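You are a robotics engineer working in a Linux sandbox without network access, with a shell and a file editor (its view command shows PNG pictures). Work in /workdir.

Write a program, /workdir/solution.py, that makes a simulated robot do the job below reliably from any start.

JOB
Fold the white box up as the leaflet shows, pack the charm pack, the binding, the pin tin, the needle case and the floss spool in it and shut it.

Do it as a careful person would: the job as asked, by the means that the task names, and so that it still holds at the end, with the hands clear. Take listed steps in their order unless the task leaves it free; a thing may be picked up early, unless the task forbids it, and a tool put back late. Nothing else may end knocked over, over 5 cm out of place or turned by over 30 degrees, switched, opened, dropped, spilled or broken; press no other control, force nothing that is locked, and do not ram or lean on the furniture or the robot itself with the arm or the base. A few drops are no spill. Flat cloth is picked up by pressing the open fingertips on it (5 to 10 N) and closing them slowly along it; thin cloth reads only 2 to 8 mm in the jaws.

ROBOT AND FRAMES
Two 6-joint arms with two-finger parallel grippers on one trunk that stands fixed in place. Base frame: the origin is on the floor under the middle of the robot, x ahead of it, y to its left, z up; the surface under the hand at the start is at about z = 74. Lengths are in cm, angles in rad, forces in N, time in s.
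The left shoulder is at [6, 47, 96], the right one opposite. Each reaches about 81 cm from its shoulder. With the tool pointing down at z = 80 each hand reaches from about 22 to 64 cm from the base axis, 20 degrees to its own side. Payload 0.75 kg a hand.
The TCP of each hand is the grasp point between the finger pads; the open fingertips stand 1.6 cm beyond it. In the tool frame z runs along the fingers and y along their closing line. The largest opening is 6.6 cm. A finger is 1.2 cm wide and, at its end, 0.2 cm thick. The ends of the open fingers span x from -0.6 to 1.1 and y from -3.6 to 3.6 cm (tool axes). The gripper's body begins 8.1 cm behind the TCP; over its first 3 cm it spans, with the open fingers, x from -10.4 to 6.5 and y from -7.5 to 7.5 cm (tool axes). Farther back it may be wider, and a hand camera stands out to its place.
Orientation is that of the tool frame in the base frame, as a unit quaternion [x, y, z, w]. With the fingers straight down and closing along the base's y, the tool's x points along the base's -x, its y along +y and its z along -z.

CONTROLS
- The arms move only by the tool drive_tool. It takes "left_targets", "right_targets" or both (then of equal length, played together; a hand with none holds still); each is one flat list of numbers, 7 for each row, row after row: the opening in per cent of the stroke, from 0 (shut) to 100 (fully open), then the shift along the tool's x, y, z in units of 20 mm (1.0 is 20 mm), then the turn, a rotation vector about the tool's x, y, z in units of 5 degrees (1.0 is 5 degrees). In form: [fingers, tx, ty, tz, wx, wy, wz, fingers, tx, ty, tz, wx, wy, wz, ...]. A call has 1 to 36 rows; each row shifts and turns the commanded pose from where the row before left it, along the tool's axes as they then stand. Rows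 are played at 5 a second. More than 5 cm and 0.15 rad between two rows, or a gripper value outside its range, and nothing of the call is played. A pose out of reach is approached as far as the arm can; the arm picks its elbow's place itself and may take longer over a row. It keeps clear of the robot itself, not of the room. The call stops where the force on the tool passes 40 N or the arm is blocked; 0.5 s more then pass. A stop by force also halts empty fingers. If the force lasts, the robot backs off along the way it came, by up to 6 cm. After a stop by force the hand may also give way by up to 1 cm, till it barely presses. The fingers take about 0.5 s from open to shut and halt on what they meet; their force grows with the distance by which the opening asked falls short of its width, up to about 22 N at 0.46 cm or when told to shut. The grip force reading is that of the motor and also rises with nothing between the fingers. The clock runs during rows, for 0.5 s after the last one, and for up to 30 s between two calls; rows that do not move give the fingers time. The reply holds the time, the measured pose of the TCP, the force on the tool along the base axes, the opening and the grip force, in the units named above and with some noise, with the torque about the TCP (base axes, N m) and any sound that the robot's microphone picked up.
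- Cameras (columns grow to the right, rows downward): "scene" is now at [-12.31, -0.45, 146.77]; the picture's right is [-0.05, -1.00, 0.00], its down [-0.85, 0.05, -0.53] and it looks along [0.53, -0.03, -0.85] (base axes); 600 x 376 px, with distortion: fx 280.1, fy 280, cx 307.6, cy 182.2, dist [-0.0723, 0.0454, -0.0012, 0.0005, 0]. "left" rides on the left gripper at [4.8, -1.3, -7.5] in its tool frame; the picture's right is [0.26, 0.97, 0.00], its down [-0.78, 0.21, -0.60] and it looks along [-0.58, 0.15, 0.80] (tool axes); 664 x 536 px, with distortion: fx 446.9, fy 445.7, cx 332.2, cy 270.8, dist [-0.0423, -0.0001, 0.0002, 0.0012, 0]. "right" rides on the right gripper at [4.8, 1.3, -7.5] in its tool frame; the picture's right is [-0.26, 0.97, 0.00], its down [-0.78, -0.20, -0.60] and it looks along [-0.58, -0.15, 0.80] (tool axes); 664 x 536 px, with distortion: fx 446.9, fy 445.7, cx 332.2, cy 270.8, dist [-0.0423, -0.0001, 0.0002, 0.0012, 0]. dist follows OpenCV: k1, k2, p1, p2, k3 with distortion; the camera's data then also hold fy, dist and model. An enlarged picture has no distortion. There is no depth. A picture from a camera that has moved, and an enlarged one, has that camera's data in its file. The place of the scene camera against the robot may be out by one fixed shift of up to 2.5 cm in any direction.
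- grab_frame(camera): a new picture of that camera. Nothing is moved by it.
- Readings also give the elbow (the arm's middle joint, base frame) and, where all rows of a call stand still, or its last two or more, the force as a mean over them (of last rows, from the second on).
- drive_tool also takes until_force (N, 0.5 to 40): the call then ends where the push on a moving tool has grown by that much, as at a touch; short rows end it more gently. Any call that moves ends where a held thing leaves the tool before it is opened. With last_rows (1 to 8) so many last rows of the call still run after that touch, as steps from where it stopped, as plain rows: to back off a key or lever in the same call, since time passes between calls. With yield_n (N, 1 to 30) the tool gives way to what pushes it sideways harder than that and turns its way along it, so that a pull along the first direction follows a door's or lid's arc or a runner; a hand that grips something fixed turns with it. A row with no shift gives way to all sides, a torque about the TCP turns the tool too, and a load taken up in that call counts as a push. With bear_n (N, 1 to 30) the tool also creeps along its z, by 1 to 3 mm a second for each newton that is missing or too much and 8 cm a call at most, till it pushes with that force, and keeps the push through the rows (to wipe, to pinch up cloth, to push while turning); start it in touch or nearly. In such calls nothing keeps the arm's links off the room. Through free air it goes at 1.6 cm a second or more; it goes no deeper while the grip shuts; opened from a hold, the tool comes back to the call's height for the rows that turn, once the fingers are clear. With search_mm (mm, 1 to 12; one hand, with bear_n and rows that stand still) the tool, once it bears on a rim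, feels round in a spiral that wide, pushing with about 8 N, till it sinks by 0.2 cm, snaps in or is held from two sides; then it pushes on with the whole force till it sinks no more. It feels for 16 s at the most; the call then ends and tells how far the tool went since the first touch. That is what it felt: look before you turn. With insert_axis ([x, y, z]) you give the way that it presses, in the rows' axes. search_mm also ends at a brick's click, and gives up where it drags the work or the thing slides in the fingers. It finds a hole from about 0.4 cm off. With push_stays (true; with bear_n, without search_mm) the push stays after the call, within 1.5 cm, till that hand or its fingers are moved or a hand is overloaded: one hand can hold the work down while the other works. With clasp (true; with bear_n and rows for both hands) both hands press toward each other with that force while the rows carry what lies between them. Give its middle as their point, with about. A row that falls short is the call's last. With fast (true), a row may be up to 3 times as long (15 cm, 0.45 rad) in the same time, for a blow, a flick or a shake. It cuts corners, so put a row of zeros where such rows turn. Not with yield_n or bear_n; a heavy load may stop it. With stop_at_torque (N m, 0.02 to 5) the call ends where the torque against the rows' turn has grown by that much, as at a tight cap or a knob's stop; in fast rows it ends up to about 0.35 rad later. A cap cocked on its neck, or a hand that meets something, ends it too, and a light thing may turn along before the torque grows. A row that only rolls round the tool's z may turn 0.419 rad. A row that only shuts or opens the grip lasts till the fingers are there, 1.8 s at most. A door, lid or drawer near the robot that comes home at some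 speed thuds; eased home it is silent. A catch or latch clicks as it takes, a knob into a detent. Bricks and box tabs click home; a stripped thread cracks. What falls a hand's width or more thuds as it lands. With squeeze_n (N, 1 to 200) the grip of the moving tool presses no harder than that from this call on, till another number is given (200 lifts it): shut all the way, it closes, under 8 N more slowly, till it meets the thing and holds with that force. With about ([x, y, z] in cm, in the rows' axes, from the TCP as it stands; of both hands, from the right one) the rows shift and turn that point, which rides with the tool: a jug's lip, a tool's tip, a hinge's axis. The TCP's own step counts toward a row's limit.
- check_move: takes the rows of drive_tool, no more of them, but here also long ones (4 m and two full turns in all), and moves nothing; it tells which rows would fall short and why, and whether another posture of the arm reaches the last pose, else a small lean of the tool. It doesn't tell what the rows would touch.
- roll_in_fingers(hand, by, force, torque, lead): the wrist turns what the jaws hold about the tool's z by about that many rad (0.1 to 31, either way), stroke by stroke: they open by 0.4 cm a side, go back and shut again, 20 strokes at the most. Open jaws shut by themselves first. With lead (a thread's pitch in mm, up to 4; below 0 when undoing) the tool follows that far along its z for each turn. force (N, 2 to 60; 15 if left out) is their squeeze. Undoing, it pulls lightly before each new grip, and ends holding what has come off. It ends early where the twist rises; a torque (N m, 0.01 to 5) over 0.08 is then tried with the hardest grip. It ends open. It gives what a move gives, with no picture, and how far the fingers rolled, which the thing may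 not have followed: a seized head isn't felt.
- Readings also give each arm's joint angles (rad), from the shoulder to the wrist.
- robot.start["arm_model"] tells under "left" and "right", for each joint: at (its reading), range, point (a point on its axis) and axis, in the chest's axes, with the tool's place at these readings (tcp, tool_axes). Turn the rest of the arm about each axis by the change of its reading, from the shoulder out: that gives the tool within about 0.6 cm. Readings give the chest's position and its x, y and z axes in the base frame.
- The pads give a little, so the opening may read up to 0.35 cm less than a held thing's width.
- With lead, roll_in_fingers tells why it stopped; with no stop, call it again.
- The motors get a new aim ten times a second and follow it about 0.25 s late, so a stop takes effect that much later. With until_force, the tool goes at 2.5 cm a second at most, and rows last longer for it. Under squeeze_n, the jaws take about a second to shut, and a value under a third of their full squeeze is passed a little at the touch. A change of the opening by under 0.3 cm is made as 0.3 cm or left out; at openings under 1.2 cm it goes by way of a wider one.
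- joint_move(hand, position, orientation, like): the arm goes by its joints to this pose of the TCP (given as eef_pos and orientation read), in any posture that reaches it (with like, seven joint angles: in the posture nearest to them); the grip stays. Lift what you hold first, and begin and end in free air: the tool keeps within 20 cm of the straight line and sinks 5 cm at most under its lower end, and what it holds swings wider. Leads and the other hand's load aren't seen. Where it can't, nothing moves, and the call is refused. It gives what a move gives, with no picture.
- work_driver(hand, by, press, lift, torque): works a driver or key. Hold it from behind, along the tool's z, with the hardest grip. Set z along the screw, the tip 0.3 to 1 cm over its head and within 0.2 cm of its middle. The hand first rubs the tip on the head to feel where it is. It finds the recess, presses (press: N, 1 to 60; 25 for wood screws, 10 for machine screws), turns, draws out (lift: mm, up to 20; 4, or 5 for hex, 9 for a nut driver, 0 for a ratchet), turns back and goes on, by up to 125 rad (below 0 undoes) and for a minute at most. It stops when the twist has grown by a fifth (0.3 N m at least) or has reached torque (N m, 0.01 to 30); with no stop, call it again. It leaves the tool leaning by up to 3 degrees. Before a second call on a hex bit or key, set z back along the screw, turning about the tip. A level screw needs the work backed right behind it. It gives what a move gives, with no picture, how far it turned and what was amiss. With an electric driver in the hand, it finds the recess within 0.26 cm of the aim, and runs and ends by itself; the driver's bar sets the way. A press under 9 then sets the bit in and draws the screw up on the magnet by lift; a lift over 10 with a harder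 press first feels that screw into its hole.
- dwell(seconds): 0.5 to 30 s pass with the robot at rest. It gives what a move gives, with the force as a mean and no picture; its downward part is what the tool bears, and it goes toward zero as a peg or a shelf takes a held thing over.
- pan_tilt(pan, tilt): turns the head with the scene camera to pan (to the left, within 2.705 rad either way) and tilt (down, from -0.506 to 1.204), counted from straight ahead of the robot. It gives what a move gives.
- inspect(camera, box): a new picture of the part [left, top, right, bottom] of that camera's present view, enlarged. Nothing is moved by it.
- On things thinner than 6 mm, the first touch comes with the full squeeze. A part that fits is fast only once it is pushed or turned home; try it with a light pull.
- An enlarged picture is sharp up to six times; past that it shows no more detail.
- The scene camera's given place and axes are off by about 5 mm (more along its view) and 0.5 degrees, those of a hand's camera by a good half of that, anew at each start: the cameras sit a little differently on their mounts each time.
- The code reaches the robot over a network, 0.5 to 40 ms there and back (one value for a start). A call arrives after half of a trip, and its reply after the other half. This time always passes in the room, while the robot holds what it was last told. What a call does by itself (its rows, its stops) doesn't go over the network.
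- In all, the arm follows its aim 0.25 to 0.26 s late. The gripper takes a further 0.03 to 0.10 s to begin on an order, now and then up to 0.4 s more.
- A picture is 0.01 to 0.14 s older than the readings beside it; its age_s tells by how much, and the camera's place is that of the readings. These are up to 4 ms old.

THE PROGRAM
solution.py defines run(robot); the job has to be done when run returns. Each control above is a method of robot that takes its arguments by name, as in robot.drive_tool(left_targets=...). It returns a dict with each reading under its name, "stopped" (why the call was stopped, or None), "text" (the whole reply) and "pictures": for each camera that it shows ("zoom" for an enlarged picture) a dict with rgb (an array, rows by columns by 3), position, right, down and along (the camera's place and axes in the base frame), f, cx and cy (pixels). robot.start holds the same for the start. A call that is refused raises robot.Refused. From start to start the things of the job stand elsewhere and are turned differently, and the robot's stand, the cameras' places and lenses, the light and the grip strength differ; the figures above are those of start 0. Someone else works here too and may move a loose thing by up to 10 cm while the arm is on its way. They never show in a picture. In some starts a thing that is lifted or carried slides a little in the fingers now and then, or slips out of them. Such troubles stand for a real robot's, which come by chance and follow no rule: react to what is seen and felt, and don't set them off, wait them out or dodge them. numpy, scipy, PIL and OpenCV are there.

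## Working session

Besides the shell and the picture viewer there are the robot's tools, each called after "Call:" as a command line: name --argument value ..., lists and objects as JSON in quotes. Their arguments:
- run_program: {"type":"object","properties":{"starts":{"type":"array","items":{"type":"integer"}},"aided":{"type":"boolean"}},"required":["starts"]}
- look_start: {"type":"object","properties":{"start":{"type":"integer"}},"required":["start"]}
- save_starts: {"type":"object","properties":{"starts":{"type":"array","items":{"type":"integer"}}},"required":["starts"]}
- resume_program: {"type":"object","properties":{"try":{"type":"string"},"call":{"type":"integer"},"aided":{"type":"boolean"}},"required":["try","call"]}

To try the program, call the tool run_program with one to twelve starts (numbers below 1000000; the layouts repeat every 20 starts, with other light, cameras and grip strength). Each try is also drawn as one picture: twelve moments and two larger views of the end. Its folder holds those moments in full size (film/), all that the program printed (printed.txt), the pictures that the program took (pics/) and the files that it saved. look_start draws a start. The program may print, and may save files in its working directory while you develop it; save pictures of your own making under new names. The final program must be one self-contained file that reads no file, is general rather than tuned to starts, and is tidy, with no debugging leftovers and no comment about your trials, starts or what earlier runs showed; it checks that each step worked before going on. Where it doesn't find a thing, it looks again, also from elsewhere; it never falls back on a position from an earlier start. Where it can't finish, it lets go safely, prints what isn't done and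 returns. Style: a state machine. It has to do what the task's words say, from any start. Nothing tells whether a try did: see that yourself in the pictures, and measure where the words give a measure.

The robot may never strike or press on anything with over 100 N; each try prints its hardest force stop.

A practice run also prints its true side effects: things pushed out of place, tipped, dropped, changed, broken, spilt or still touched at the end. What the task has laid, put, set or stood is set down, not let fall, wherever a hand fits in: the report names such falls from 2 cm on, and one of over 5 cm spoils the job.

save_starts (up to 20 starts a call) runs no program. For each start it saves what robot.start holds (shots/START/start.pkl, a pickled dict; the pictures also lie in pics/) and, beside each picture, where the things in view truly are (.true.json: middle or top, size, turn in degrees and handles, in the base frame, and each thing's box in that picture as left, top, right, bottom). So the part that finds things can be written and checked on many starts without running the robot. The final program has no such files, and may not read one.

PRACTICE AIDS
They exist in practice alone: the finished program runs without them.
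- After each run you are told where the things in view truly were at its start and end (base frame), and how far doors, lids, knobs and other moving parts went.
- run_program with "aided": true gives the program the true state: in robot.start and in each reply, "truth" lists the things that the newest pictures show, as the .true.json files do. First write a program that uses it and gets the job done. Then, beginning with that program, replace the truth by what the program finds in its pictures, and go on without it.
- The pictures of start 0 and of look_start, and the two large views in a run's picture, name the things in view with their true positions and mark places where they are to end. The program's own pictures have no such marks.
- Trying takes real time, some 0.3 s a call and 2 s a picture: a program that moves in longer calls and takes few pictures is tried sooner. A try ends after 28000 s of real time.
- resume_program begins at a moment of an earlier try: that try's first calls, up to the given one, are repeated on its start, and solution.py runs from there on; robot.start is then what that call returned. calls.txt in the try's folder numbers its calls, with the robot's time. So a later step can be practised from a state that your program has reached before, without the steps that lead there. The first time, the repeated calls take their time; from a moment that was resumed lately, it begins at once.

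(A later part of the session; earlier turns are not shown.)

Call:
run_program --starts '[0]' --aided true

```text
start 0: the program ran to its end; ended at 11 s after 13 calls; force stops 0; side effects: none; picture: runs/002_start0/film.png
truly, at the start (base frame, cm): white box middle [43.1, 22.2, 74.1], turned -6.0 degrees; charm pack middle [52.4, -8.8, 75.7], turned -86.0 degrees; white box inside top [43.1, 22.4, 74.3], turned -6.0 degrees; binding middle [47.4, -16.4, 75.9], turned -90.0 degrees; pin tin middle [42.4, -8.4, 75.7], turned -90.0 degrees; needle case middle [33.4, -10.0, 75.6], turned -96.0 degrees; floss spool middle [37.9, -16.9, 76.0], turned -90.0 degrees; white box left side middle [31.6, 23.5, 74.1], turned to 0.0 degrees (shut 90.0, open 0.0); white box front wall middle [41.8, 10.2, 74.1], turned to -0.0 degrees (shut 90.0, open 0.0); white box wall top middle [41.5, 7.5, 74.1], turned to -0.0 degrees (shut 90.0, open 0.0); white box left front ear middle [30.3, 11.3, 74.1], turned to -0.0 degrees (shut 90.0, open 0.0); white box back wall middle [44.5, 34.2, 74.1], turned to -0.0 degrees (shut 90.0, open 0.0); white box right side middle [54.6, 20.9, 74.1], turned to 0.0 degrees (shut 90.0, open 0.0); white box inner wall middle [41.2, 4.8, 74.1], turned to 0.0 degrees (shut 90.0, open 0.0); white box left back ear middle [33.0, 35.4, 74.1], turned to 0.0 degrees (shut 90.0, open 0.0); white box right front ear middle [53.2, 8.8, 74.1], turned to -0.0 degrees (shut 90.0, open 0.0)
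truly, at the end (base frame, cm): white box middle [43.1, 22.2, 74.1], turned -6.0 degrees; charm pack middle [52.4, -8.8, 75.7], turned -86.0 degrees; white box inside top [43.1, 22.4, 74.3], turned -6.0 degrees; binding middle [47.4, -16.4, 75.9], turned -90.0 degrees; pin tin middle [42.4, -8.4, 75.7], turned -90.0 degrees; needle case middle [33.4, -10.0, 75.6], turned -96.0 degrees; floss spool middle [37.9, -16.9, 76.0], turned -90.0 degrees; white box left side middle [31.6, 23.5, 74.1], turned to 0.0 degrees (shut 90.0, open 0.0); white box left front ear middle [30.3, 11.3, 74.1], turned to -0.0 degrees (shut 90.0, open 0.0); white box left back ear middle [33.0, 35.4, 74.1], turned to 0.0 degrees (shut 90.0, open 0.0); white box front wall middle [41.8, 10.2, 74.1], turned to -0.0 degrees (shut 90.0, open 0.0); white box back wall middle [44.5, 34.2, 74.1], turned to -0.0 degrees (shut 90.0, open 0.0); white box wall top middle [41.5, 7.5, 74.1], turned to -0.0 degrees (shut 90.0, open 0.0); white box inner wall middle [41.2, 4.8, 74.1], turned to 0.0 degrees (shut 90.0, open 0.0); kit box parts board middle [43.4, -12.4, 74.4], turned -90.0 degrees; white box right side middle [54.6, 20.9, 74.1], turned to 0.0 degrees (shut 90.0, open 0.0)
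truly, parts that move: white box left side turns from 90 (shut) to 0 (open) degrees: 0 at the start, 0 to 0 on the way, 0 at the end; white box front wall turns from 90 (shut) to 0 (open) degrees: -0 at the start, -0 to -0 on the way, -0 at the end; white box wall top turns from 90 (shut) to 0 (open) degrees: -0 at the start, -0 to -0 on the way, -0 at the end; white box left front ear turns from 90 (shut) to 0 (open) degrees: -0 at the start, -0 to -0 on the way, -0 at the end; white box back wall turns from 90 (shut) to 0 (open) degrees: -0 at the start, -0 to -0 on the way, -0 at the end; white box right side turns from 90 (shut) to 0 (open) degrees: 0 at the start, 0 to 0 on the way, 0 at the end; white box inner wall turns from 90 (shut) to 0 (open) degrees: 0 at the start, 0 to 0 on the way, 0 at the end; white box left back ear turns from 90 (shut) to 0 (open) degrees: 0 at the start, 0 to 0 on the way, 0 at the end
001, 0.976, 0.001, 0.216]
left_contact_force: [-3.6, 5.4, -2.1]
left_moment: [0.1, 0.11, -0.03]
left_gripper_width: 6.6
left_finger_force: 0.1
left_joint angles: [0.883, -0.127, 0.0, 1.817, -0.36, 1.19, 0.97]
left_elbow: [7.28, 45.41, 126.51]
right_eef_pos: [24.95, -34.82, 104.98]
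right_orientation: [0.003, 1.0, 0.004, 0.0]
right_contact_force: [2.4, 3.0, 1.1]
right_moment: [0.0, -0.11, -0.09]
right_gripper_width: 6.6
right_finger_force: 0.0
right_joint angles: [0.565, -0.445, 0.0, 2.039, 0.007, 1.545, 0.569]
right_elbow: [-0.4, -51.0, 125.59]
left joints allow a turn about the tool's z of: [4.014, -2.094]
chest position: [0.01, 0.01, 95.99]
chest axes: [[1.0, 0.0, 0.0], [0.0, 1.0, 0.0], [0.0, 0.0, 1.0]]
head pan, tilt: [-0.054, 1.012]
['stopped', 'text', 't', 'left_eef_pos', 'left_orientation', 'left_contact_force', 'left_moment', 'left_gripper_width', 'left_finger_force', 'left_joint angles', 'left_elbow', 'right_eef_pos', 'right_orientation', 'right_contact_force', 'right_moment', 'right_gripper_width', 'right_finger_force', 'right_joint angles', 'right_elbow', "left joints allow a turn about the tool's z of", 'chest position', 'chest axes', 'head pan, tilt', 'truth', 'pictures'] []
GO left [32, 22, 110]
t: 10.8
left_eef_pos: [31.6, 22.07, 109.99]
left_orientation: [-0.002, 1.0, 0.001, 0.004]
left_contact_force: [-5.9, 4.6, -6.0]
left_moment: [-0.01, -0.06, 0.14]
left_gripper_width: 6.6
left_finger_force: 0.0
left_joint angles: [0.777, -0.002, 0.0, 1.44, -0.007, 1.698, 0.778]
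left_elbow: [10.2, 42.9, 125.99]
right_eef_pos: [24.94, -34.82, 104.97]
right_orientation: [0.003, 1.0, 0.004, 0.0]
right_contact_force: [3.2, 2.8, 1.1]
right_moment: [-0.02, -0.11, -0.07]
right_gripper_width: 6.6
right_finger_force: 0.0
right_joint angles: [0.565, -0.445, 0.0, 2.039, 0.007, 1.545, 0.569]
right_elbow: [-0.4, -51.0, 125.59]
left joints allow a turn about the tool's z of: [3.84, -2.269]
chest position: [0.01, 0.01, 95.99]
chest axes: [[1.0, 0.0, 0.0], [0.0, 1.0, 0.0], [0.0, 0.0, 1.0]]
head pan, tilt: [-0.054, 1.012]
['stopped', 'text', 't', 'left_eef_pos', 'left_orientation', 'left_contact_force', 'left_moment', 'left_gripper_width', 'left_finger_force', 'left_joint angles', 'left_elbow', 'right_eef_pos', 'right_orientation', 'right_contact_force', 'right_moment', 'right_gripper_width', 'right_finger_force', 'right_joint angles', 'right_elbow', "left joints allow a turn about the tool's z of", 'chest position', 'chest axes', 'head pan, tilt', 'truth', 'pictures'] []
```

```bash
cd /workdir; ls -R runs/002_start0; cat runs/002_start0/calls.txt; cut -c1-600 runs/002_start0/printed.txt | head -120
```

```text
runs/002_start0:
calls.txt
film
film.png
pics
printed.txt
solution.py

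runs/002_start0/film:
00_0s.png
01_0s.png
02_6s.png
03_6s.png
04_6s.png
05_6s.png
06_6s.png
07_11s.png
08_11s.png
09_11s.png
10_11s.png
11_11s.png

runs/002_start0/pics:
000_left.json
000_left.png
000_right.json
000_right.png
000_scene.json
000_scene.png
004_scene.json
004_scene.png
005_zoom.json
005_zoom.png
006_zoom.json
006_zoom.png
007_zoom.json
007_zoom.png
008_zoom.json
008_zoom.png
010_left.json
010_left.png
011_zoom.json
011_zoom.png
013_left.json
013_left.png
014_scene.json
014_scene.png
1 3.8 s drive_tool
2 6.1 s drive_tool
3 6.1 s grab_frame
4 6.1 s inspect
5 6.1 s inspect
6 6.1 s inspect
7 6.1 s inspect
8 9.4 s drive_tool
9 9.4 s grab_frame
10 9.4 s inspect
11 10.8 s drive_tool
12 10.8 s grab_frame
13 10.8 s grab_frame
[{'name': 'white box', 'centre': [43.1, 22.2, 74.1], 'size': [18.3, 19.3, 0.3], 'yaw': -6.0, 'tilt': 0, 'foot_top_z': [74.0, 74.3]}, {'name': 'charm pack', 'centre': [52.4, -8.8, 75.7], 'size': [5.5, 5.5, 1.8], 'yaw': -86.0, 'tilt': 0, 'foot_top_z': [74.8, 76.6]}, {'name': 'white box inside', 'top': [43.1, 22.4, 74.3], 'size': [15.6, 15.6], 'yaw': -6.0}, {'name': 'binding', 'centre': [47.4, -16.4, 75.9], 'size': [5.0, 5.0, 2.2], 'yaw': -90.0, 'tilt': 0, 'foot_top_z': [74.8, 77.0]}, {'name': 'pin tin', 'centre': [42.4, -8.4, 75.7], 'size': [4.9, 4.9, 1.9], 'yaw': -90.0, 'tilt': 0, 'foot_top_z':
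GO left [25, 62, 105]
t: 3.8
left_eef_pos: [24.77, 61.78, 104.34]
left_orientation: [-0.002, 1.0, -0.012, 0.001]
left_contact_force: [-3.6, -4.5, -3.6]
left_moment: [0.08, -0.07, 0.14]
left_gripper_width: 6.6
left_finger_force: 0.1
left_joint angles: [-0.684, -0.386, 0.0, 2.014, 0.019, 1.527, -0.682]
left_elbow: [1.49, 43.29, 126.0]
right_eef_pos: [27.47, -8.85, 106.31]
right_orientation: [-0.002, 1.0, -0.01, -0.006]
right_contact_force: [-2.0, -2.2, -1.3]
right_moment: [0.05, -0.08, 0.02]
right_gripper_width: 6.6
right_finger_force: 0.0
right_joint angles: [1.058, 0.297, 0.0, 1.164, 0.002, 1.707, 1.052]
right_elbow: [13.09, -34.42, 123.02]
left joints allow a turn about the tool's z of: [2.269, -3.665]
chest position: [0.01, 0.01, 95.99]
chest axes: [[1.0, 0.0, 0.0], [0.0, 1.0, 0.0], [0.0, 0.0, 1.0]]
head pan, tilt: [-0.054, 1.012]
['stopped', 'text', 't', 'left_eef_pos', 'left_orientation', 'left_contact_force', 'left_moment', 'left_gripper_width', 'left_finger_force', 'left_joint angles', 'left_elbow', 'right_eef_pos', 'right_orientation', 'right_contact_force', 'right_moment', 'right_gripper_width', 'right_finger_force', 'right_joint angles', 'right_elbow', "left joints allow a turn about the tool's z of", 'chest position', 'chest axes', 'head pan, tilt', 'truth', 'pictures'] []
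GO right [25, -35, 105]
t: 6.1
left_eef_pos: [24.8, 61.81, 104.38]
left_orientation: [-0.001, 1.0, -0.012, 0.002]
left_contact_force: [-3.4, -3.0, -2.6]
left_moment: [0.09, -0.02, 0.15]
left_gripper_width: 6.6
left_finger_force: 0.0
left_joint angles: [-0.684, -0.386, 0.0, 2.012, 0.019, 1.529, -0.684]
left_elbow: [1.51, 43.4, 126.01]
right_eef_pos: [25.01, -34.79, 105.02]
right_orientation: [0.003, 1.0, 0.004, 0.001]
right_contact_force: [4.9, 2.5, 3.0]
right_moment: [0.01, -0.15, -0.08]
right_gripper_width: 6.6
right_finger_force: 0.1
right_joint angles: [0.565, -0.445, 0.0, 2.037, 0.007, 1.543, 0.571]
right_elbow: [-0.4, -51.0, 125.59]
right joints allow a turn about the tool's z of: [2.443, -3.491]
chest position: [0.01, 0.01, 95.99]
chest axes: [[1.0, 0.0, 0.0], [0.0, 1.0, 0.0], [0.0, 0.0, 1.0]]
head pan, tilt: [-0.054, 1.012]
['stopped', 'text', 't', 'left_eef_pos', 'left_orientation', 'left_contact_force', 'left_moment', 'left_gripper_width', 'left_finger_force', 'left_joint angles', 'left_elbow', 'right_eef_pos', 'right_orientation', 'right_contact_force', 'right_moment', 'right_gripper_width', 'right_finger_force', 'right_joint angles', 'right_elbow', "right joints allow a turn about the tool's z of", 'chest position', 'chest axes', 'head pan, tilt', 'truth', 'pictures'] []
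taken
[{'name': 'white box', 'centre': [43.1, 22.2, 74.1], 'size': [18.3, 19.3, 0.3], 'yaw': -6.0, 'tilt': 0, 'foot_top_z': [74.0, 74.3]}, {'name': 'charm pack', 'centre': [52.4, -8.8, 75.7], 'size': [5.5, 5.5, 1.8], 'yaw': -86.0, 'tilt': 0, 'foot_top_z': [74.8, 76.6]}, {'name': 'white box inside', 'top': [43.1, 22.4, 74.3], 'size': [15.6, 15.6], 'yaw': -6.0}, {'name': 'binding', 'centre': [47.4, -16.4, 75.9], 'size': [5.0, 5.0, 2.2], 'yaw': -90.0, 'tilt': 0, 'foot_top_z': [74.8, 77.0]}, {'name': 'pin tin', 'centre': [42.4, -8.4, 75.7], 'size': [4.9, 4.9, 1.9], 'yaw': -90.0, 'tilt': 0, 'foot_top_z':
3.02 times; it has an f, cx and cy of its own
{'position': array([-12.31,  -0.45, 146.77]), 'right': array([-0.0543, -0.9985,  0.    ]), 'down': array([-0.8469,  0.046 , -0.5297]), 'along': array([ 0.5289, -0.0287, -0.8482]), 'f': 846.7, 'cx': 556.7, 'cy': 534.7, 'age_s': 0.048, 'rgb': (377, 600, 3)}
GO left [35, 22, 105]
t: 9.4
left_eef_pos: [34.66, 22.42, 104.87]
left_orientation: [0.001, 0.976, 0.001, 0.216]
left_contact_force: [-3.6, 5.4, -2.1]
left_moment: [0.1, 0.11, -0.03]
left_gripper_width: 6.6
left_finger_force: 0.1
left_joint angles: [0.883, -0.127, 0.0, 1.817, -0.36, 1.19, 0.97]
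left_elbow: [7.28, 45.41, 126.51]
right_eef_pos: [24.95, -34.82, 104.98]
right_orientation: [0.003, 1.0, 0.004, 0.0]
right_contact_force: [2.4, 3.0, 1.1]
right_moment: [0.0, -0.11, -0.09]
right_gripper_width: 6.6
right_finger_force: 0.0
right_joint angles: [0.565, -0.445, 0.0, 2.039, 0.007, 1.545, 0.569]
right_elbow: [-0.4, -51.0, 125.59]
left joints allow a turn about the tool's z of: [4.014, -2.094]
chest position: [0.01, 0.01, 95.99]
chest axes: [[1.0, 0.0, 0.0], [0.0, 1.0, 0.0], [0.0, 0.0, 1.0]]
head pan, tilt: [-0.054, 1.012]
['stopped', 'text', 't', 'left_eef_pos', 'left_orientation', 'left_contact_force', 'left_moment', 'left_gripper_width', 'left_finger_force', 'left_joint angles', 'left_elbow', 'right_eef_pos', 'right_orientation', 'right_contact_force', 'right_moment', 'right_gripper_width', 'right_finger_force', 'right_joint angles', 'right_elbow', "left joints allow a turn about the tool's z of", 'chest position', 'chest axes', 'head pan, tilt', 'truth', 'pictures'] []
GO left [32, 22, 110]
t: 10.8
left_eef_pos: [31.6, 22.07, 109.99]
left_orientation: [-0.002, 1.0, 0.001, 0.004]
left_contact_force: [-5.9, 4.6, -6.0]
left_moment: [-0.01, -0.06, 0.14]
left_gripper_width: 6.6
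left_finger_force: 0.0
left_joint angles: [0.777, -0.002, 0.0, 1.44, -0.007, 1.698, 0.778]
left_elbow: [10.2, 42.9, 125.99]
right_eef_pos: [24.94, -34.82, 104.97]
right_orientation: [0.003, 1.0, 0.004, 0.0]
right_contact_force: [3.2, 2.8, 1.1]
right_moment: [-0.02, -0.11, -0.07]
right_gripper_width: 6.6
right_finger_force: 0.0
right_joint angles: [0.565, -0.445, 0.0, 2.039, 0.007, 1.545, 0.569]
right_elbow: [-0.4, -51.0, 125.59]
left joints allow a turn about the tool's z of: [3.84, -2.269]
chest position: [0.01, 0.01, 95.99]
chest axes: [[1.0, 0.0, 0.0], [0.0, 1.0, 0.0], [0.0, 0.0, 1.0]]
head pan, tilt: [-0.054, 1.012]
['stopped', 'text', 't', 'left_eef_pos', 'left_orientation', 'left_contact_force', 'left_moment', 'left_gripper_width', 'left_finger_force', 'left_joint angles', 'left_elbow', 'right_eef_pos', 'right_orientation', 'right_contact_force', 'right_moment', 'right_gripper_width', 'right_finger_force', 'right_joint angles', 'right_elbow', "left joints allow a turn about the tool's z of", 'chest position', 'chest axes', 'head pan, tilt', 'truth', 'pictures'] []
```

View /workdir/runs/002_start0/film.png

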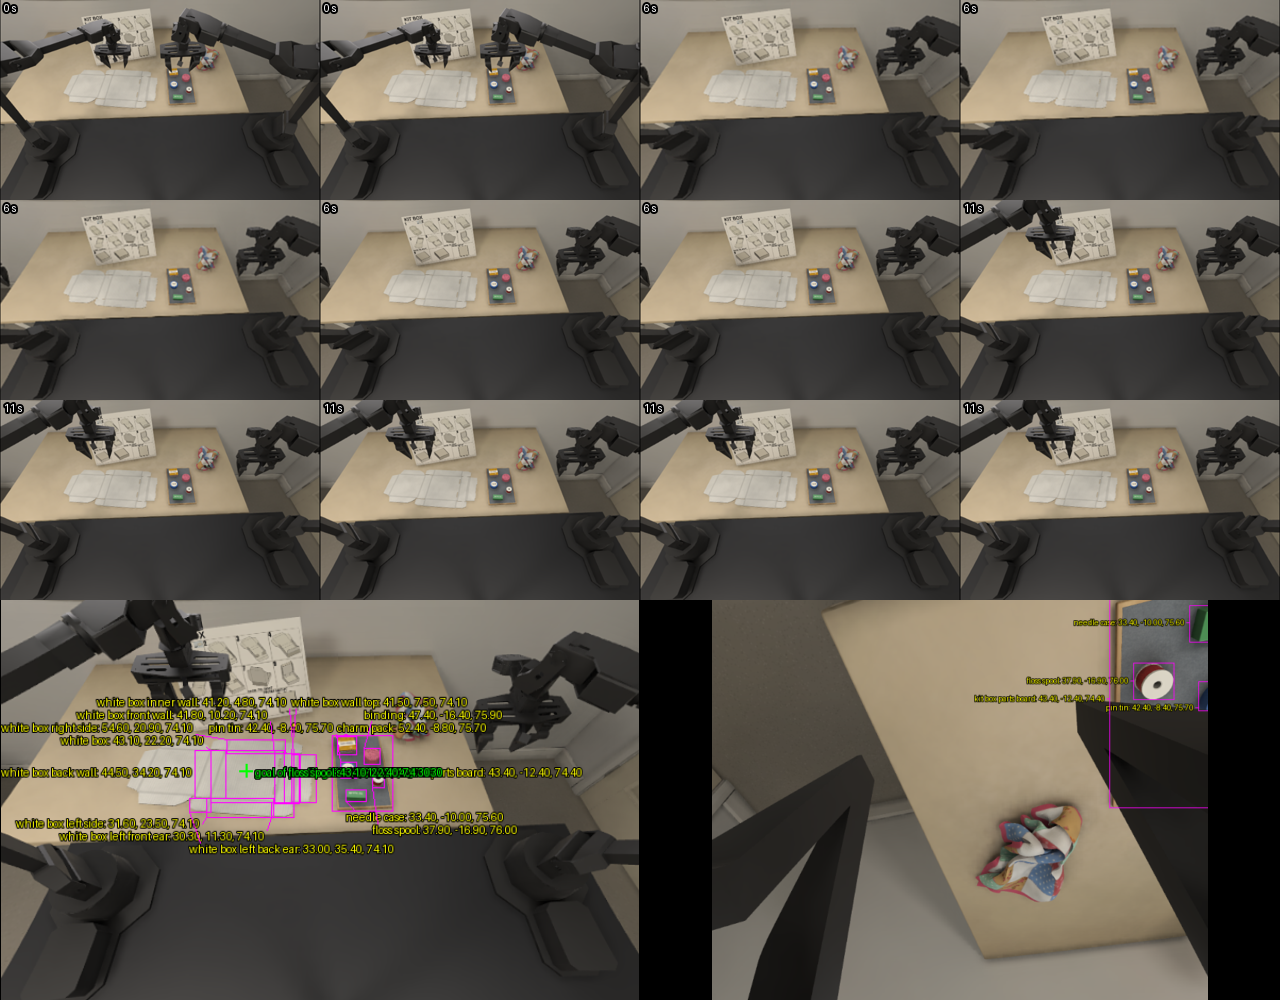

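```bash
cd /workdir; python3 -c "
from PIL import Image
p='runs/002_start0/pics/'
Image.open(p+'005_zoom.png').resize((1500,942),Image.LANCZOS).save('v/a.png')
Image.open(p+'010_left.png').rotate(180).resize((1328,1072),Image.LANCZOS).save('v/b.png')
W=Image.new('RGB',(1264,1100))
W.paste(Image.open(p+'006_zoom.png'),(0,0));W.paste(Image.open(p+'007_zoom.png'),(0,380));W.paste(Image.open(p+'008_zoom.png'),(0,730));W.paste(Image.open(p+'013_left.png'),(600,0));W.paste(Image.open(p+'011_zoom.png'),(600,540));W.save('v/c.png')
"
```

```text
(no output)
```

View /workdir/v/a.png

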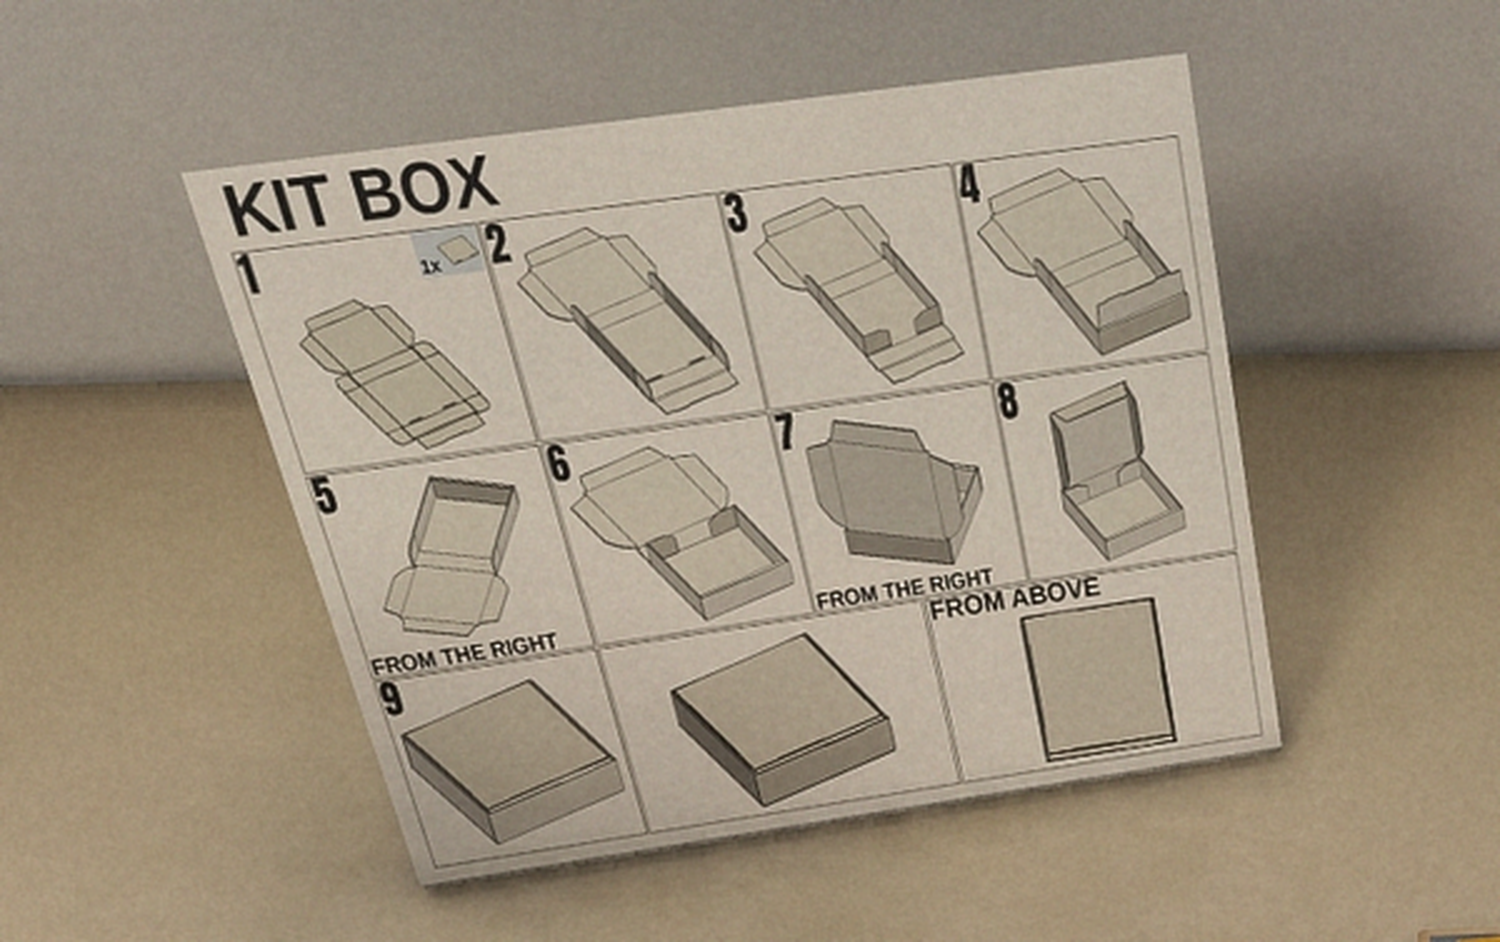

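View /workdir/v/b.png

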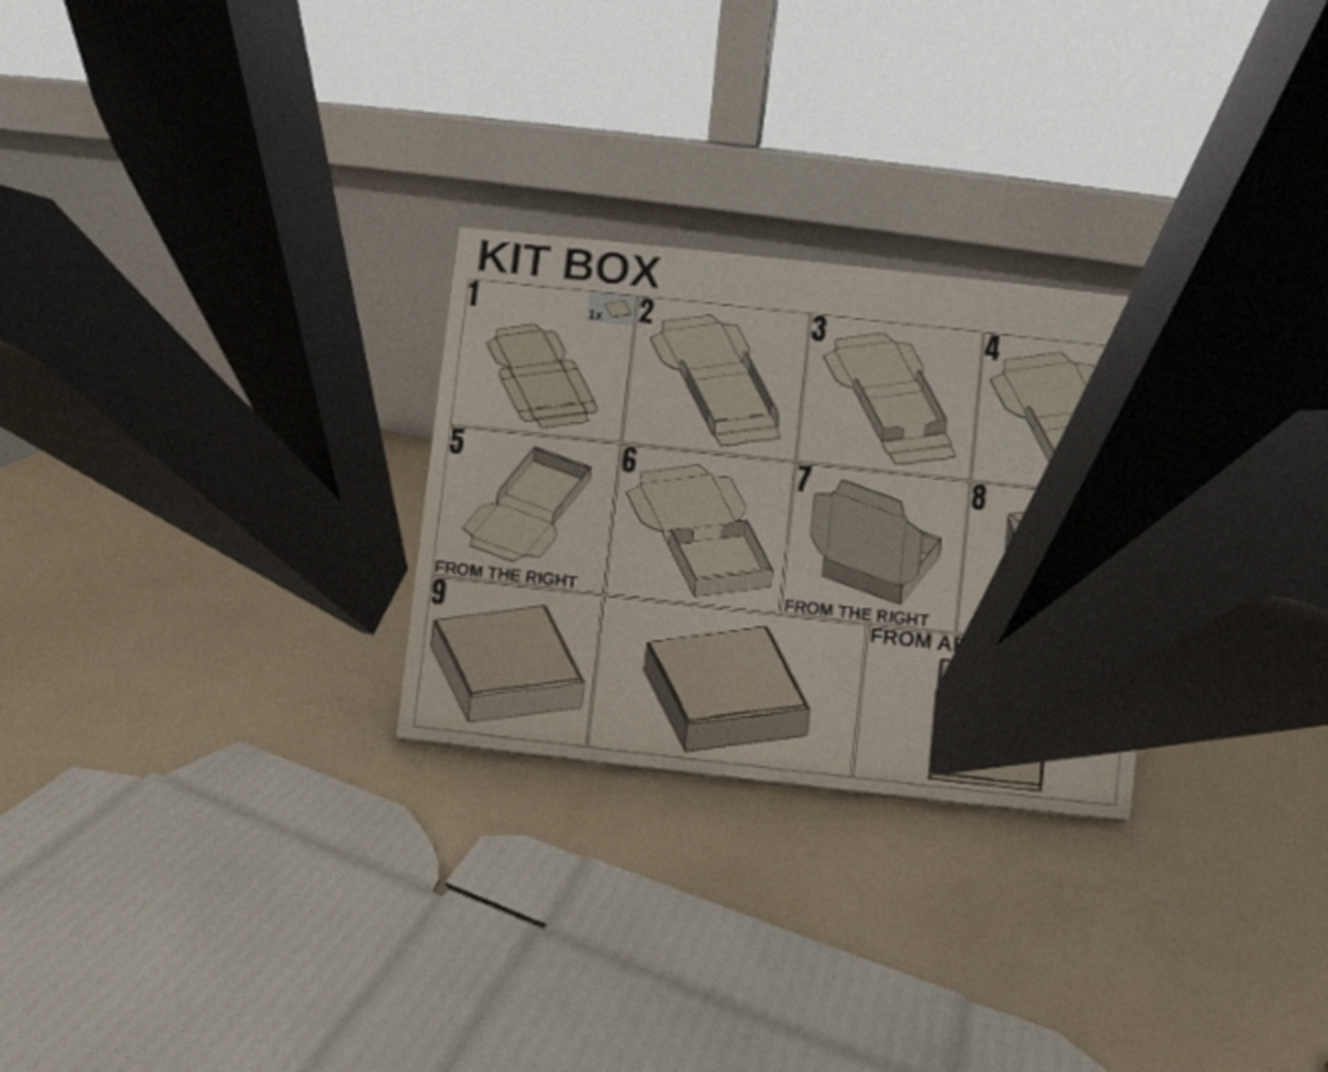

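View /workdir/v/c.png

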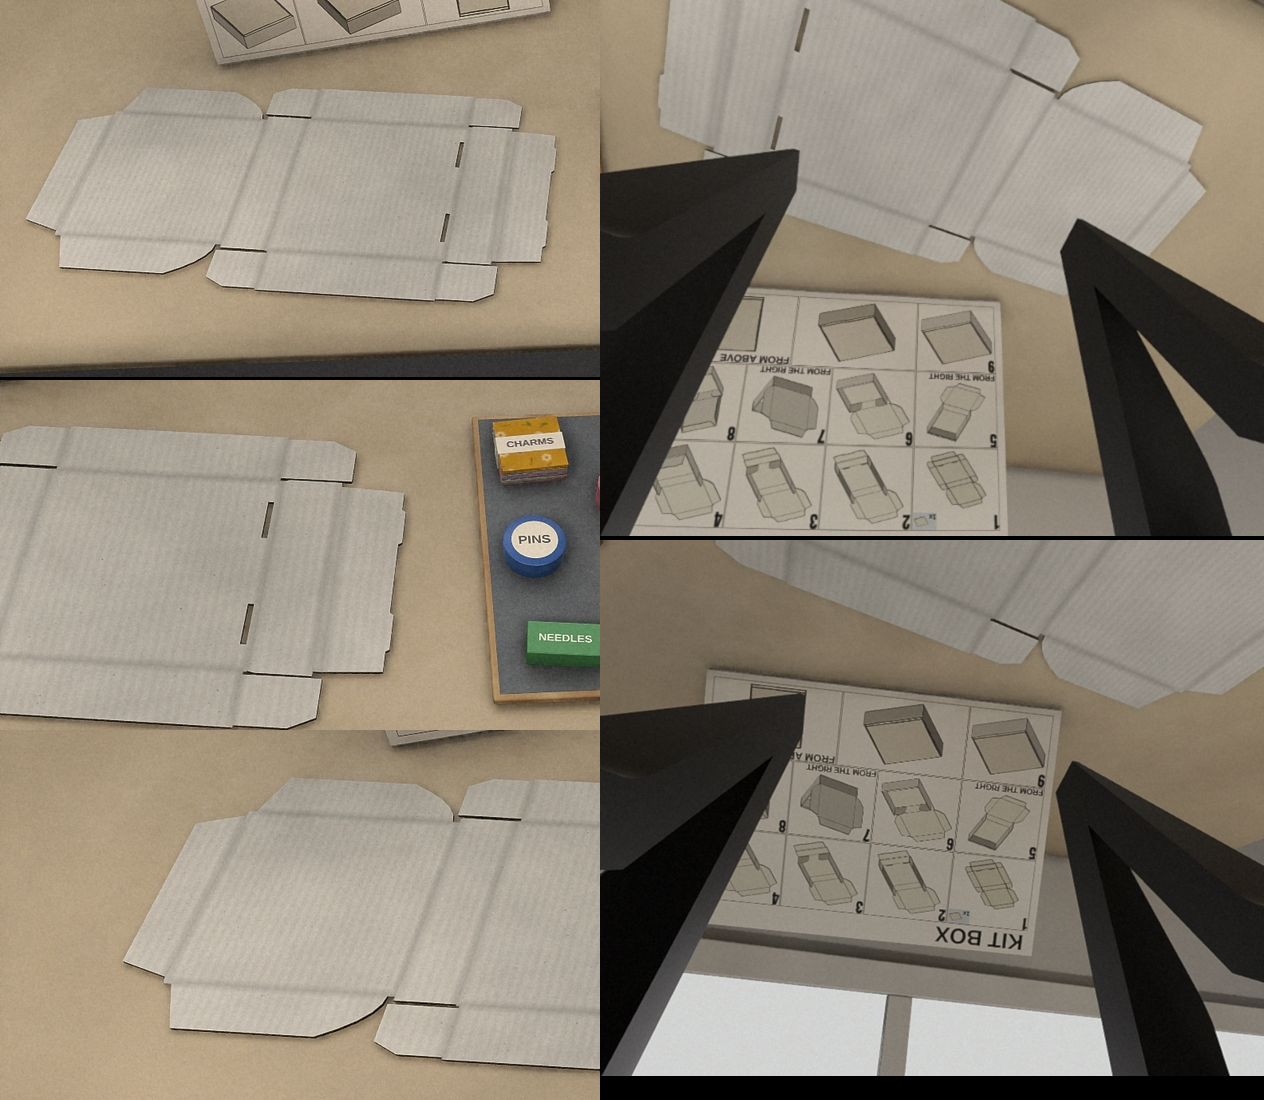

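```bash
cd /workdir; cat > geo.py <<'EOF'
import json, numpy as np
from collections import defaultdict
acc=defaultdict(list)
for s in range(20):
    T={}
    for c in ['scene','left','right']:
        for t in json.load(open(f'shots/{s}/pics/000_{c}.true.json'))['things']: T[t['name']]=t
    b=T['white box']; c=np.array(b['centre'])
    l=np.array(T['white box left side']['centre']); r=np.array(T['white box right side']['centre']) if 'white box right side' in T else c
    u=r-l; u/=np.linalg.norm(u); v=np.cross([0,0,1],u)
    R=np.array([u,v,[0,0,1]])
    for k,t in T.items():
        if k.startswith('white box'):
            for f in ['centre','pivot','top']:
                if f in t: acc[k,f].append(R@(np.array(t[f])-c))
            if 'handles' in t:
                for i,h in enumerate(t['handles']): acc[k,'h%d'%i].append(R@(np.array(h)-c))
            if 'axis' in t: acc[k,'axis'].append(R@np.array(t['axis']))
            if 'shut_open' in t: acc[k,'so'].append(t['shut_open'])
    print(s,[k for k in T if not k.startswith('white box')], round(np.degrees(np.arctan2(u[1],u[0])),1))
for k in sorted(acc): print(k,len(acc[k]),np.mean(acc[k],0).round(2))
EOF
python3 geo.py; python3 -c "
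import pickle,numpy as np
for s in range(20):
    d=pickle.load(open(f'shots/{s}/start.pkl','rb'))
    p=d['pictures']
    print(s,d['left_eef_pos'],d['right_eef_pos'],d['head pan, tilt'],p['scene']['position'],p['scene']['f'],p['scene']['rgb'].shape,p['left']['f'],p['left']['rgb'].shape, d['chest position'], d['arm_model']['left']['point'][1])
"
```

```text
0 ['charm pack', 'binding', 'pin tin', 'needle case', 'floss spool'] -6.4
1 ['charm pack', 'binding', 'pin tin', 'needle case', 'floss spool', 'kit box parts board'] -7.0
2 ['charm pack', 'binding', 'pin tin', 'needle case', 'floss spool', 'kit box parts board'] -6.7
3 ['charm pack', 'binding', 'pin tin', 'needle case', 'floss spool', 'kit box parts board'] 23.5
4 ['charm pack', 'binding', 'pin tin', 'needle case', 'floss spool', 'kit box parts board'] 20.5
5 ['charm pack', 'binding', 'pin tin', 'needle case', 'floss spool', 'kit box parts board'] 19.7
6 ['charm pack', 'binding', 'pin tin', 'needle case', 'floss spool', 'kit box parts board', 'doll quilt'] -0.5
7 ['charm pack', 'binding', 'pin tin', 'needle case', 'floss spool', 'kit box parts board'] 6.9
8 ['charm pack', 'binding', 'pin tin', 'needle case', 'floss spool', 'kit box parts board'] -12.5
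9 ['charm pack', 'binding', 'pin tin', 'needle case', 'floss spool', 'kit box parts board'] 17.5
10 ['charm pack', 'binding', 'pin tin', 'needle case', 'floss spool', 'kit box parts board'] -7.5
11 ['charm pack', 'binding', 'pin tin', 'needle case', 'floss spool', 'kit box parts board'] 12.0
12 ['charm pack', 'binding', 'pin tin', 'needle case', 'floss spool'] 14.3
13 ['charm pack', 'binding', 'pin tin', 'needle case', 'floss spool', 'kit box parts board'] -9.2
14 ['charm pack', 'binding', 'pin tin', 'needle case', 'floss spool', 'kit box parts board'] -7.0
15 ['charm pack', 'binding', 'pin tin', 'needle case', 'floss spool', 'kit box parts board', 'doll quilt'] 12.5
16 ['charm pack', 'binding', 'pin tin', 'needle case', 'floss spool', 'kit box parts board'] -0.2
17 ['charm pack', 'binding', 'pin tin', 'needle case', 'floss spool', 'kit box parts board'] 5.5
18 ['charm pack', 'binding', 'pin tin', 'needle case', 'floss spool', 'kit box parts board'] -11.5
19 ['charm pack', 'binding', 'pin tin', 'needle case', 'floss spool', 'kit box parts board'] 16.1
('white box', 'centre') 20 [0. 0. 0.]
('white box back wall', 'axis') 16 [1. 0. 0.]
('white box back wall', 'centre') 16 [-1.000e-02  1.207e+01  0.000e+00]
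('white box back wall', 'pivot') 16 [-0.01  9.67  0.  ]
('white box back wall', 'so') 16 [90.  0.]
('white box front wall', 'axis') 20 [-1. -0.  0.]
('white box front wall', 'centre') 20 [  0.   -12.07   0.  ]
('white box front wall', 'pivot') 20 [ 0.   -9.66  0.  ]
('white box front wall', 'so') 20 [90.  0.]
('white box inner wall', 'axis') 20 [-1. -0.  0.]
('white box inner wall', 'centre') 20 [ 1.00e-02 -1.75e+01  0.00e+00]
('white box inner wall', 'h0') 20 [ 1.000e-02 -1.906e+01  0.000e+00]
('white box inner wall', 'pivot') 20 [  0.   -15.12   0.  ]
('white box inner wall', 'so') 20 [90.  0.]
('white box inside', 'top') 20 [-0.    0.18  0.2 ]
('white box left back ear', 'axis') 20 [1. 0. 0.]
('white box left back ear', 'centre') 20 [-11.55  12.02   0.  ]
('white box left back ear', 'h0') 20 [-10.58  14.07   0.  ]
('white box left back ear', 'pivot') 20 [-11.64   9.32   0.  ]
('white box left back ear', 'so') 20 [90.  0.]
('white box left front ear', 'axis') 20 [-1. -0.  0.]
('white box left front ear', 'centre') 20 [-11.55 -12.24   0.  ]
('white box left front ear', 'h0') 20 [-10.57 -14.52   0.  ]
('white box left front ear', 'pivot') 20 [-11.62  -9.33   0.  ]
('white box left front ear', 'so') 20 [90.  0.]
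('white box left lid wing', 'axis') 1 [0.   1.01 0.  ]
('white box left lid wing', 'centre') 1 [-10.48  23.96   0.  ]
('white box left lid wing', 'h0') 1 [-11.8   25.11   0.  ]
('white box left lid wing', 'pivot') 1 [-8.58 23.68  0.  ]
('white box left lid wing', 'so') 1 [90.  0.]
('white box left side', 'axis') 20 [-0.  1.  0.]
('white box left side', 'centre') 20 [-1.155e+01  1.000e-02  0.000e+00]
('white box left side', 'pivot') 20 [-9.14  0.01  0.  ]
('white box left side', 'so') 20 [90.  0.]
('white box right back ear', 'axis') 1 [1. 0. 0.]
('white box right back ear', 'centre') 1 [11.5  11.93  0.  ]
('white box right back ear', 'h0') 1 [11.09 14.    0.  ]
('white box right back ear', 'pivot') 1 [11.63  9.22  0.  ]
('white box right back ear', 'so') 1 [90.  0.]
('white box right front ear', 'axis') 10 [-1. -0.  0.]
('white box right front ear', 'centre') 10 [ 11.58 -12.22   0.  ]
('white box right front ear', 'h0') 10 [ 11.16 -14.49   0.  ]
('white box right front ear', 'pivot') 10 [11.65 -9.28  0.  ]
('white box right front ear', 'so') 10 [90.  0.]
('white box right side', 'axis') 12 [ 0. -1.  0.]
('white box right side', 'centre') 12 [11.56  0.02  0.  ]
('white box right side', 'pivot') 12 [9.15 0.01 0.  ]
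('white box right side', 'so') 12 [90.  0.]
('white box wall top', 'axis') 20 [-1. -0.  0.]
('white box wall top', 'centre') 20 [ 1.000e-02 -1.481e+01  0.000e+00]
('white box wall top', 'pivot') 20 [ -0.   -14.45   0.  ]
('white box wall top', 'so') 20 [90.  0.]
0 [39.65, 20.13, 96.53] [27.49, -8.8, 106.27] [-0.054, 1.012] [-12.31  -0.45 146.77] 280.1 (376, 600, 3) 446.9 (536, 664, 3) [0.01, 0.01, 95.99] [6.0, 47.0, 0.0]
1 [32.01, 15.16, 101.43] [33.8, -9.82, 100.46] [-0.038, 0.742] [-10.27  -0.41 149.34] 263.4 (376, 600, 3) 446.9 (536, 664, 3) [-0.02, -0.0, 96.02] [6.0, 47.0, 0.0]
2 [32.75, 13.25, 99.65] [33.08, -12.25, 100.84] [0.4, 0.855] [-11.8    3.76 148.19] 299.8 (376, 600, 3) 446.9 (536, 664, 3) [-0.01, -0.0, 96.0] [6.0, 47.0, 0.0]
3 [36.88, 19.72, 101.13] [33.48, -11.08, 101.33] [-0.15, 1.066] [-12.88  -1.18 146.32] 326.2 (376, 600, 3) 446.9 (536, 664, 3) [0.01, -0.02, 95.99] [6.0, 47.0, 0.0]
4 [36.53, 20.3, 98.86] [33.37, -11.31, 99.54] [0.016, 0.881] [-1.1220e+01  1.4000e-01  1.4794e+02] 292.0 (376, 600, 3) 446.9 (536, 664, 3) [0.0, 0.0, 96.01] [6.0, 47.0, 0.0]
5 [31.88, 15.45, 103.4] [31.83, -15.35, 101.47] [-0.105, 0.922] [-11.59  -0.95 147.57] 257.6 (376, 600, 3) 446.9 (536, 664, 3) [-0.0, -0.02, 96.0] [6.0, 47.0, 0.0]
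6 [26.34, 12.16, 107.33] [41.38, -23.88, 99.14] [0.038, 0.873] [-11.17   0.37 148.02] 283.1 (376, 600, 3) 446.9 (536, 664, 3) [0.0, -0.01, 96.01] [6.0, 47.0, 0.0]
7 [26.81, 10.91, 106.34] [32.38, -14.05, 101.64] [0.161, 0.902] [-11.51   1.48 147.74] 240.8 (376, 600, 3) 446.9 (536, 664, 3) [-0.01, -0.0, 96.0] [6.0, 47.0, 0.0]
8 [32.65, 13.43, 99.04] [33.12, -12.15, 101.34] [0.005, 0.771] [-1.0460e+01  6.0000e-02  1.4903e+02] 305.6 (376, 600, 3) 446.9 (536, 664, 3) [0.0, 0.01, 96.01] [6.0, 47.0, 0.0]
9 [26.41, 12.02, 106.48] [27.78, -7.78, 105.1] [0.052, 0.953] [-11.81   0.45 147.28] 301.3 (376, 600, 3) 446.9 (536, 664, 3) [0.01, 0.0, 96.0] [6.0, 47.0, 0.0]
10 [32.59, 13.75, 100.42] [33.61, -10.69, 99.69] [0.122, 0.979] [-12.08   1.06 147.06] 311.0 (376, 600, 3) 446.9 (536, 664, 3) [-0.0, 0.0, 96.0] [6.0, 47.0, 0.0]
11 [32.78, 13.21, 103.18] [32.19, -14.53, 102.84] [0.227, 1.084] [-13.15   1.75 146.19] 263.0 (376, 600, 3) 446.9 (536, 664, 3) [0.02, -0.0, 96.0] [6.0, 47.0, 0.0]
12 [36.23, 20.75, 98.35] [27.66, -8.35, 106.74] [-0.171, 1.126] [-13.45  -1.26 145.87] 263.1 (376, 600, 3) 446.9 (536, 664, 3) [-0.0, -0.01, 96.01] [6.0, 47.0, 0.0]
13 [32.98, 12.8, 99.9] [33.17, -12.02, 100.91] [-0.133, 0.864] [-11.18  -1.26 148.1 ] 321.2 (376, 600, 3) 446.9 (536, 664, 3) [0.01, 0.01, 96.0] [6.0, 47.0, 0.0]
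14 [37.66, 18.08, 96.53] [32.79, -13.08, 103.97] [0.297, 0.878] [-11.62   2.77 147.97] 314.2 (376, 600, 3) 446.9 (536, 664, 3) [-0.0, -0.0, 96.0] [6.0, 47.0, 0.0]
15 [33.92, 9.84, 101.76] [40.98, -21.37, 98.64] [0.272, 0.833] [-11.23   2.63 148.42] 277.4 (376, 600, 3) 446.9 (536, 664, 3) [0.01, -0.01, 96.0] [6.0, 47.0, 0.0]
16 [36.53, 20.26, 102.83] [31.89, -15.09, 103.07] [0.421, 0.93] [-12.4    3.7  147.49] 299.8 (376, 600, 3) 446.9 (536, 664, 3) [-0.01, 0.0, 96.0] [6.0, 47.0, 0.0]
17 [32.1, 14.97, 104.52] [37.34, -18.52, 100.71] [-0.295, 1.134] [-13.74  -2.12 145.81] 269.1 (376, 600, 3) 446.9 (536, 664, 3) [-0.03, 0.0, 96.0] [6.0, 47.0, 0.0]
18 [32.75, 13.37, 105.29] [33.04, -12.29, 98.85] [0.03, 0.792] [-10.6    0.3  148.82] 260.2 (376, 600, 3) 446.9 (536, 664, 3) [0.01, 0.0, 96.01] [6.0, 47.0, 0.0]
19 [34.0, 9.43, 98.27] [35.94, -21.22, 103.9] [-0.016, 0.916] [-1.1500e+01 -1.4000e-01  1.4762e+02] 247.3 (376, 600, 3) 446.9 (536, 664, 3) [0.0, 0.0, 95.99] [6.0, 47.0, 0.0]
```

```bash
cd /workdir; pip list 2>/dev/null; which gcc g++ cc; cat > lib.py <<'EOF'
import numpy as np, pickle, json, time
from scipy.spatial.transform import Rotation as Rot, Slerp

DOWN = np.array([[-1,0,0],[0,1,0],[0,0,-1.]])
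def rot(axis, deg):
    if isinstance(axis,str): axis={'x':[1,0,0],'y':[0,1,0],'z':[0,0,1]}[axis]
    a=np.array(axis,float); return Rot.from_rotvec(a/np.linalg.norm(a)*np.radians(deg)).as_matrix()
def meas(r,h):
    return np.array(r[h+'_eef_pos'],float), Rot.from_quat(r[h+'_orientation']).as_matrix()
class Bot:
    def __init__(s, robot):
        s.r = robot; s.last = robot.start; s.log=[]
        s.cmd = {h:meas(robot.start,h) for h in ('left','right')}
        s.g={h:min(100,robot.start[h+'_gripper_width']/6.6*100) for h in ('left','right')}
    def note(s,tag,r):
        s.log.append((tag,{k:v for k,v in r.items() if k not in('pictures',)},{h:s.cmd[h] for h in s.cmd}))
        if 'left_eef_pos' in r: s.last=r
    def save(s): pickle.dump(s.log,open('log.pkl','wb'))
    def rows(s,h,way,step=3.0,turn=0.12):
        out=[]
        for w in way:
            p,R=np.array(w[0],float),w[1]
            if len(w)>2 and w[2] is not None: g1=w[2]
            else: g1=s.g[h]
            p0,R0 = s.cmd[h]
            rv = Rot.from_matrix(R0.T@R).as_rotvec()
            n = int(max(1,np.ceil(np.linalg.norm(p-p0)/step-1e-6),np.ceil(np.linalg.norm(rv)/turn-1e-6)))
            Rc=R0
            for i in range(n):
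                out.append([float(x) for x in [g1]+list(Rc.T@(p-p0)/n/2)+list(np.degrees(rv/n)/5)])
                Rc = Rc@Rot.from_rotvec(rv/n).as_matrix()
            s.cmd[h]=(p,R); s.g[h]=g1
        return out
    def path(s,h,way,step=3.0,turn=0.12,tag='',quiet=False,**kw):
        rows=s.rows(h,way,step,turn)
        for i in range(0,len(rows),36):
            r = s.r.drive_tool(**{h+'_targets':sum(rows[i:i+36],[])},**kw)
            s.note(tag,r)
            if r['stopped']:
                s.cmd[h]=meas(r,h); break
        if not quiet: s.show(h,tag,r)
        return r
    def show(s,h,tag,r):
        p,R=meas(r,h)
        print(f"{tag} {h[0]} t={r['t']} cmd={np.round(s.cmd[h][0],2)} err={np.round(p-s.cmd[h][0],2)} rerr={np.round(np.degrees(Rot.from_matrix(R@s.cmd[h][1].T).as_rotvec()),1)} F={r[h+'_contact_force']} w={r[h+'_gripper_width']} {r['stopped'] or ''}")
    def go(s,h,p,R=None,g=None,**kw):
        return s.path(h,[(p,s.cmd[h][1] if R is None else R,g)],**kw)
    def pic(s,cam,tag=''):
        r=s.r.grab_frame(camera=cam); s.note('pic '+cam+' '+tag,r); return r
    def zoom(s,cam,box,tag=''):
        r=s.r.inspect(camera=cam,box=[int(x) for x in box]); s.note('zoom '+cam+' '+tag,r); return r
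    def zoom_at(s,cam,pic,P,w):
        d=np.array(P)-pic['position']; z=d@pic['along']
        x,y=d@pic['right']/z,d@pic['down']/z
        r2=x*x+y*y; k=1+pic['dist'][0]*r2+pic['dist'][1]*r2*r2
        cx,cy=pic['cx']+pic['f']*x*k,pic['cy']+pic['f']*y*k
        H,W=pic['rgb'].shape[:2]
        hw=w/2/z*pic['f']; hh=hw*H/W
        return s.zoom(cam,[max(0,cx-hw),max(0,cy-hh),min(W,cx+hw),min(H,cy+hh)])
EOF
cat > solution.py <<'EOF'
import sys,os
print(os.getcwd(), os.listdir('.'), os.path.exists('/workdir/lib.py'))
sys.path.insert(0,'/workdir')
from lib import *
def run(robot):
    b=Bot(robot)
    b.go('left',[25,62,105]); b.go('right',[25,-35,105],DOWN)
    sc=b.pic('scene')['pictures']['scene']
    for P in [(37,6,74),(50,6,74),(37,20,74),(50,20,74),(37,36,74),(52,36,74),(39,52,74),(54,52,74)]:
        b.zoom_at('scene',sc,P,30)
    for box in [(145,20,230,75),(220,10,305,65),(155,55,240,110),(225,45,310,100),(170,85,300,130)]:
        b.zoom('scene',box)
    # gripper shape seen from the other hand's camera and the scene camera
    b.go('left',[30,10,100],DOWN)
    for i in range(6):
        b.go('left',[30,10,100+(i%2)*0.5],DOWN,tag='drift')
    b.zoom_at('scene',sc,(30,10,104),34)
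    b.go('left',[30,10,100],rot('y',-45)@DOWN)
    b.zoom_at('scene',sc,(26,10,104),34)
    b.go('left',[30,10,100],rot('y',-45)@DOWN,g=0)
    b.zoom_at('scene',sc,(26,10,104),34)
    b.pic('left')
    b.go('left',[30,10,100],rot('y',-45)@DOWN@rot('z',90),g=0)
    b.zoom_at('scene',sc,(26,10,104),34)
    b.save()
EOF
```

```text
which: no gcc in (/usr/local/sbin:/usr/local/bin:/usr/sbin:/usr/bin:/sbin:/bin)
which: no g++ in (/usr/local/sbin:/usr/local/bin:/usr/sbin:/usr/bin:/sbin:/bin)
which: no cc in (/usr/local/sbin:/usr/local/bin:/usr/sbin:/usr/bin:/sbin:/bin)
```

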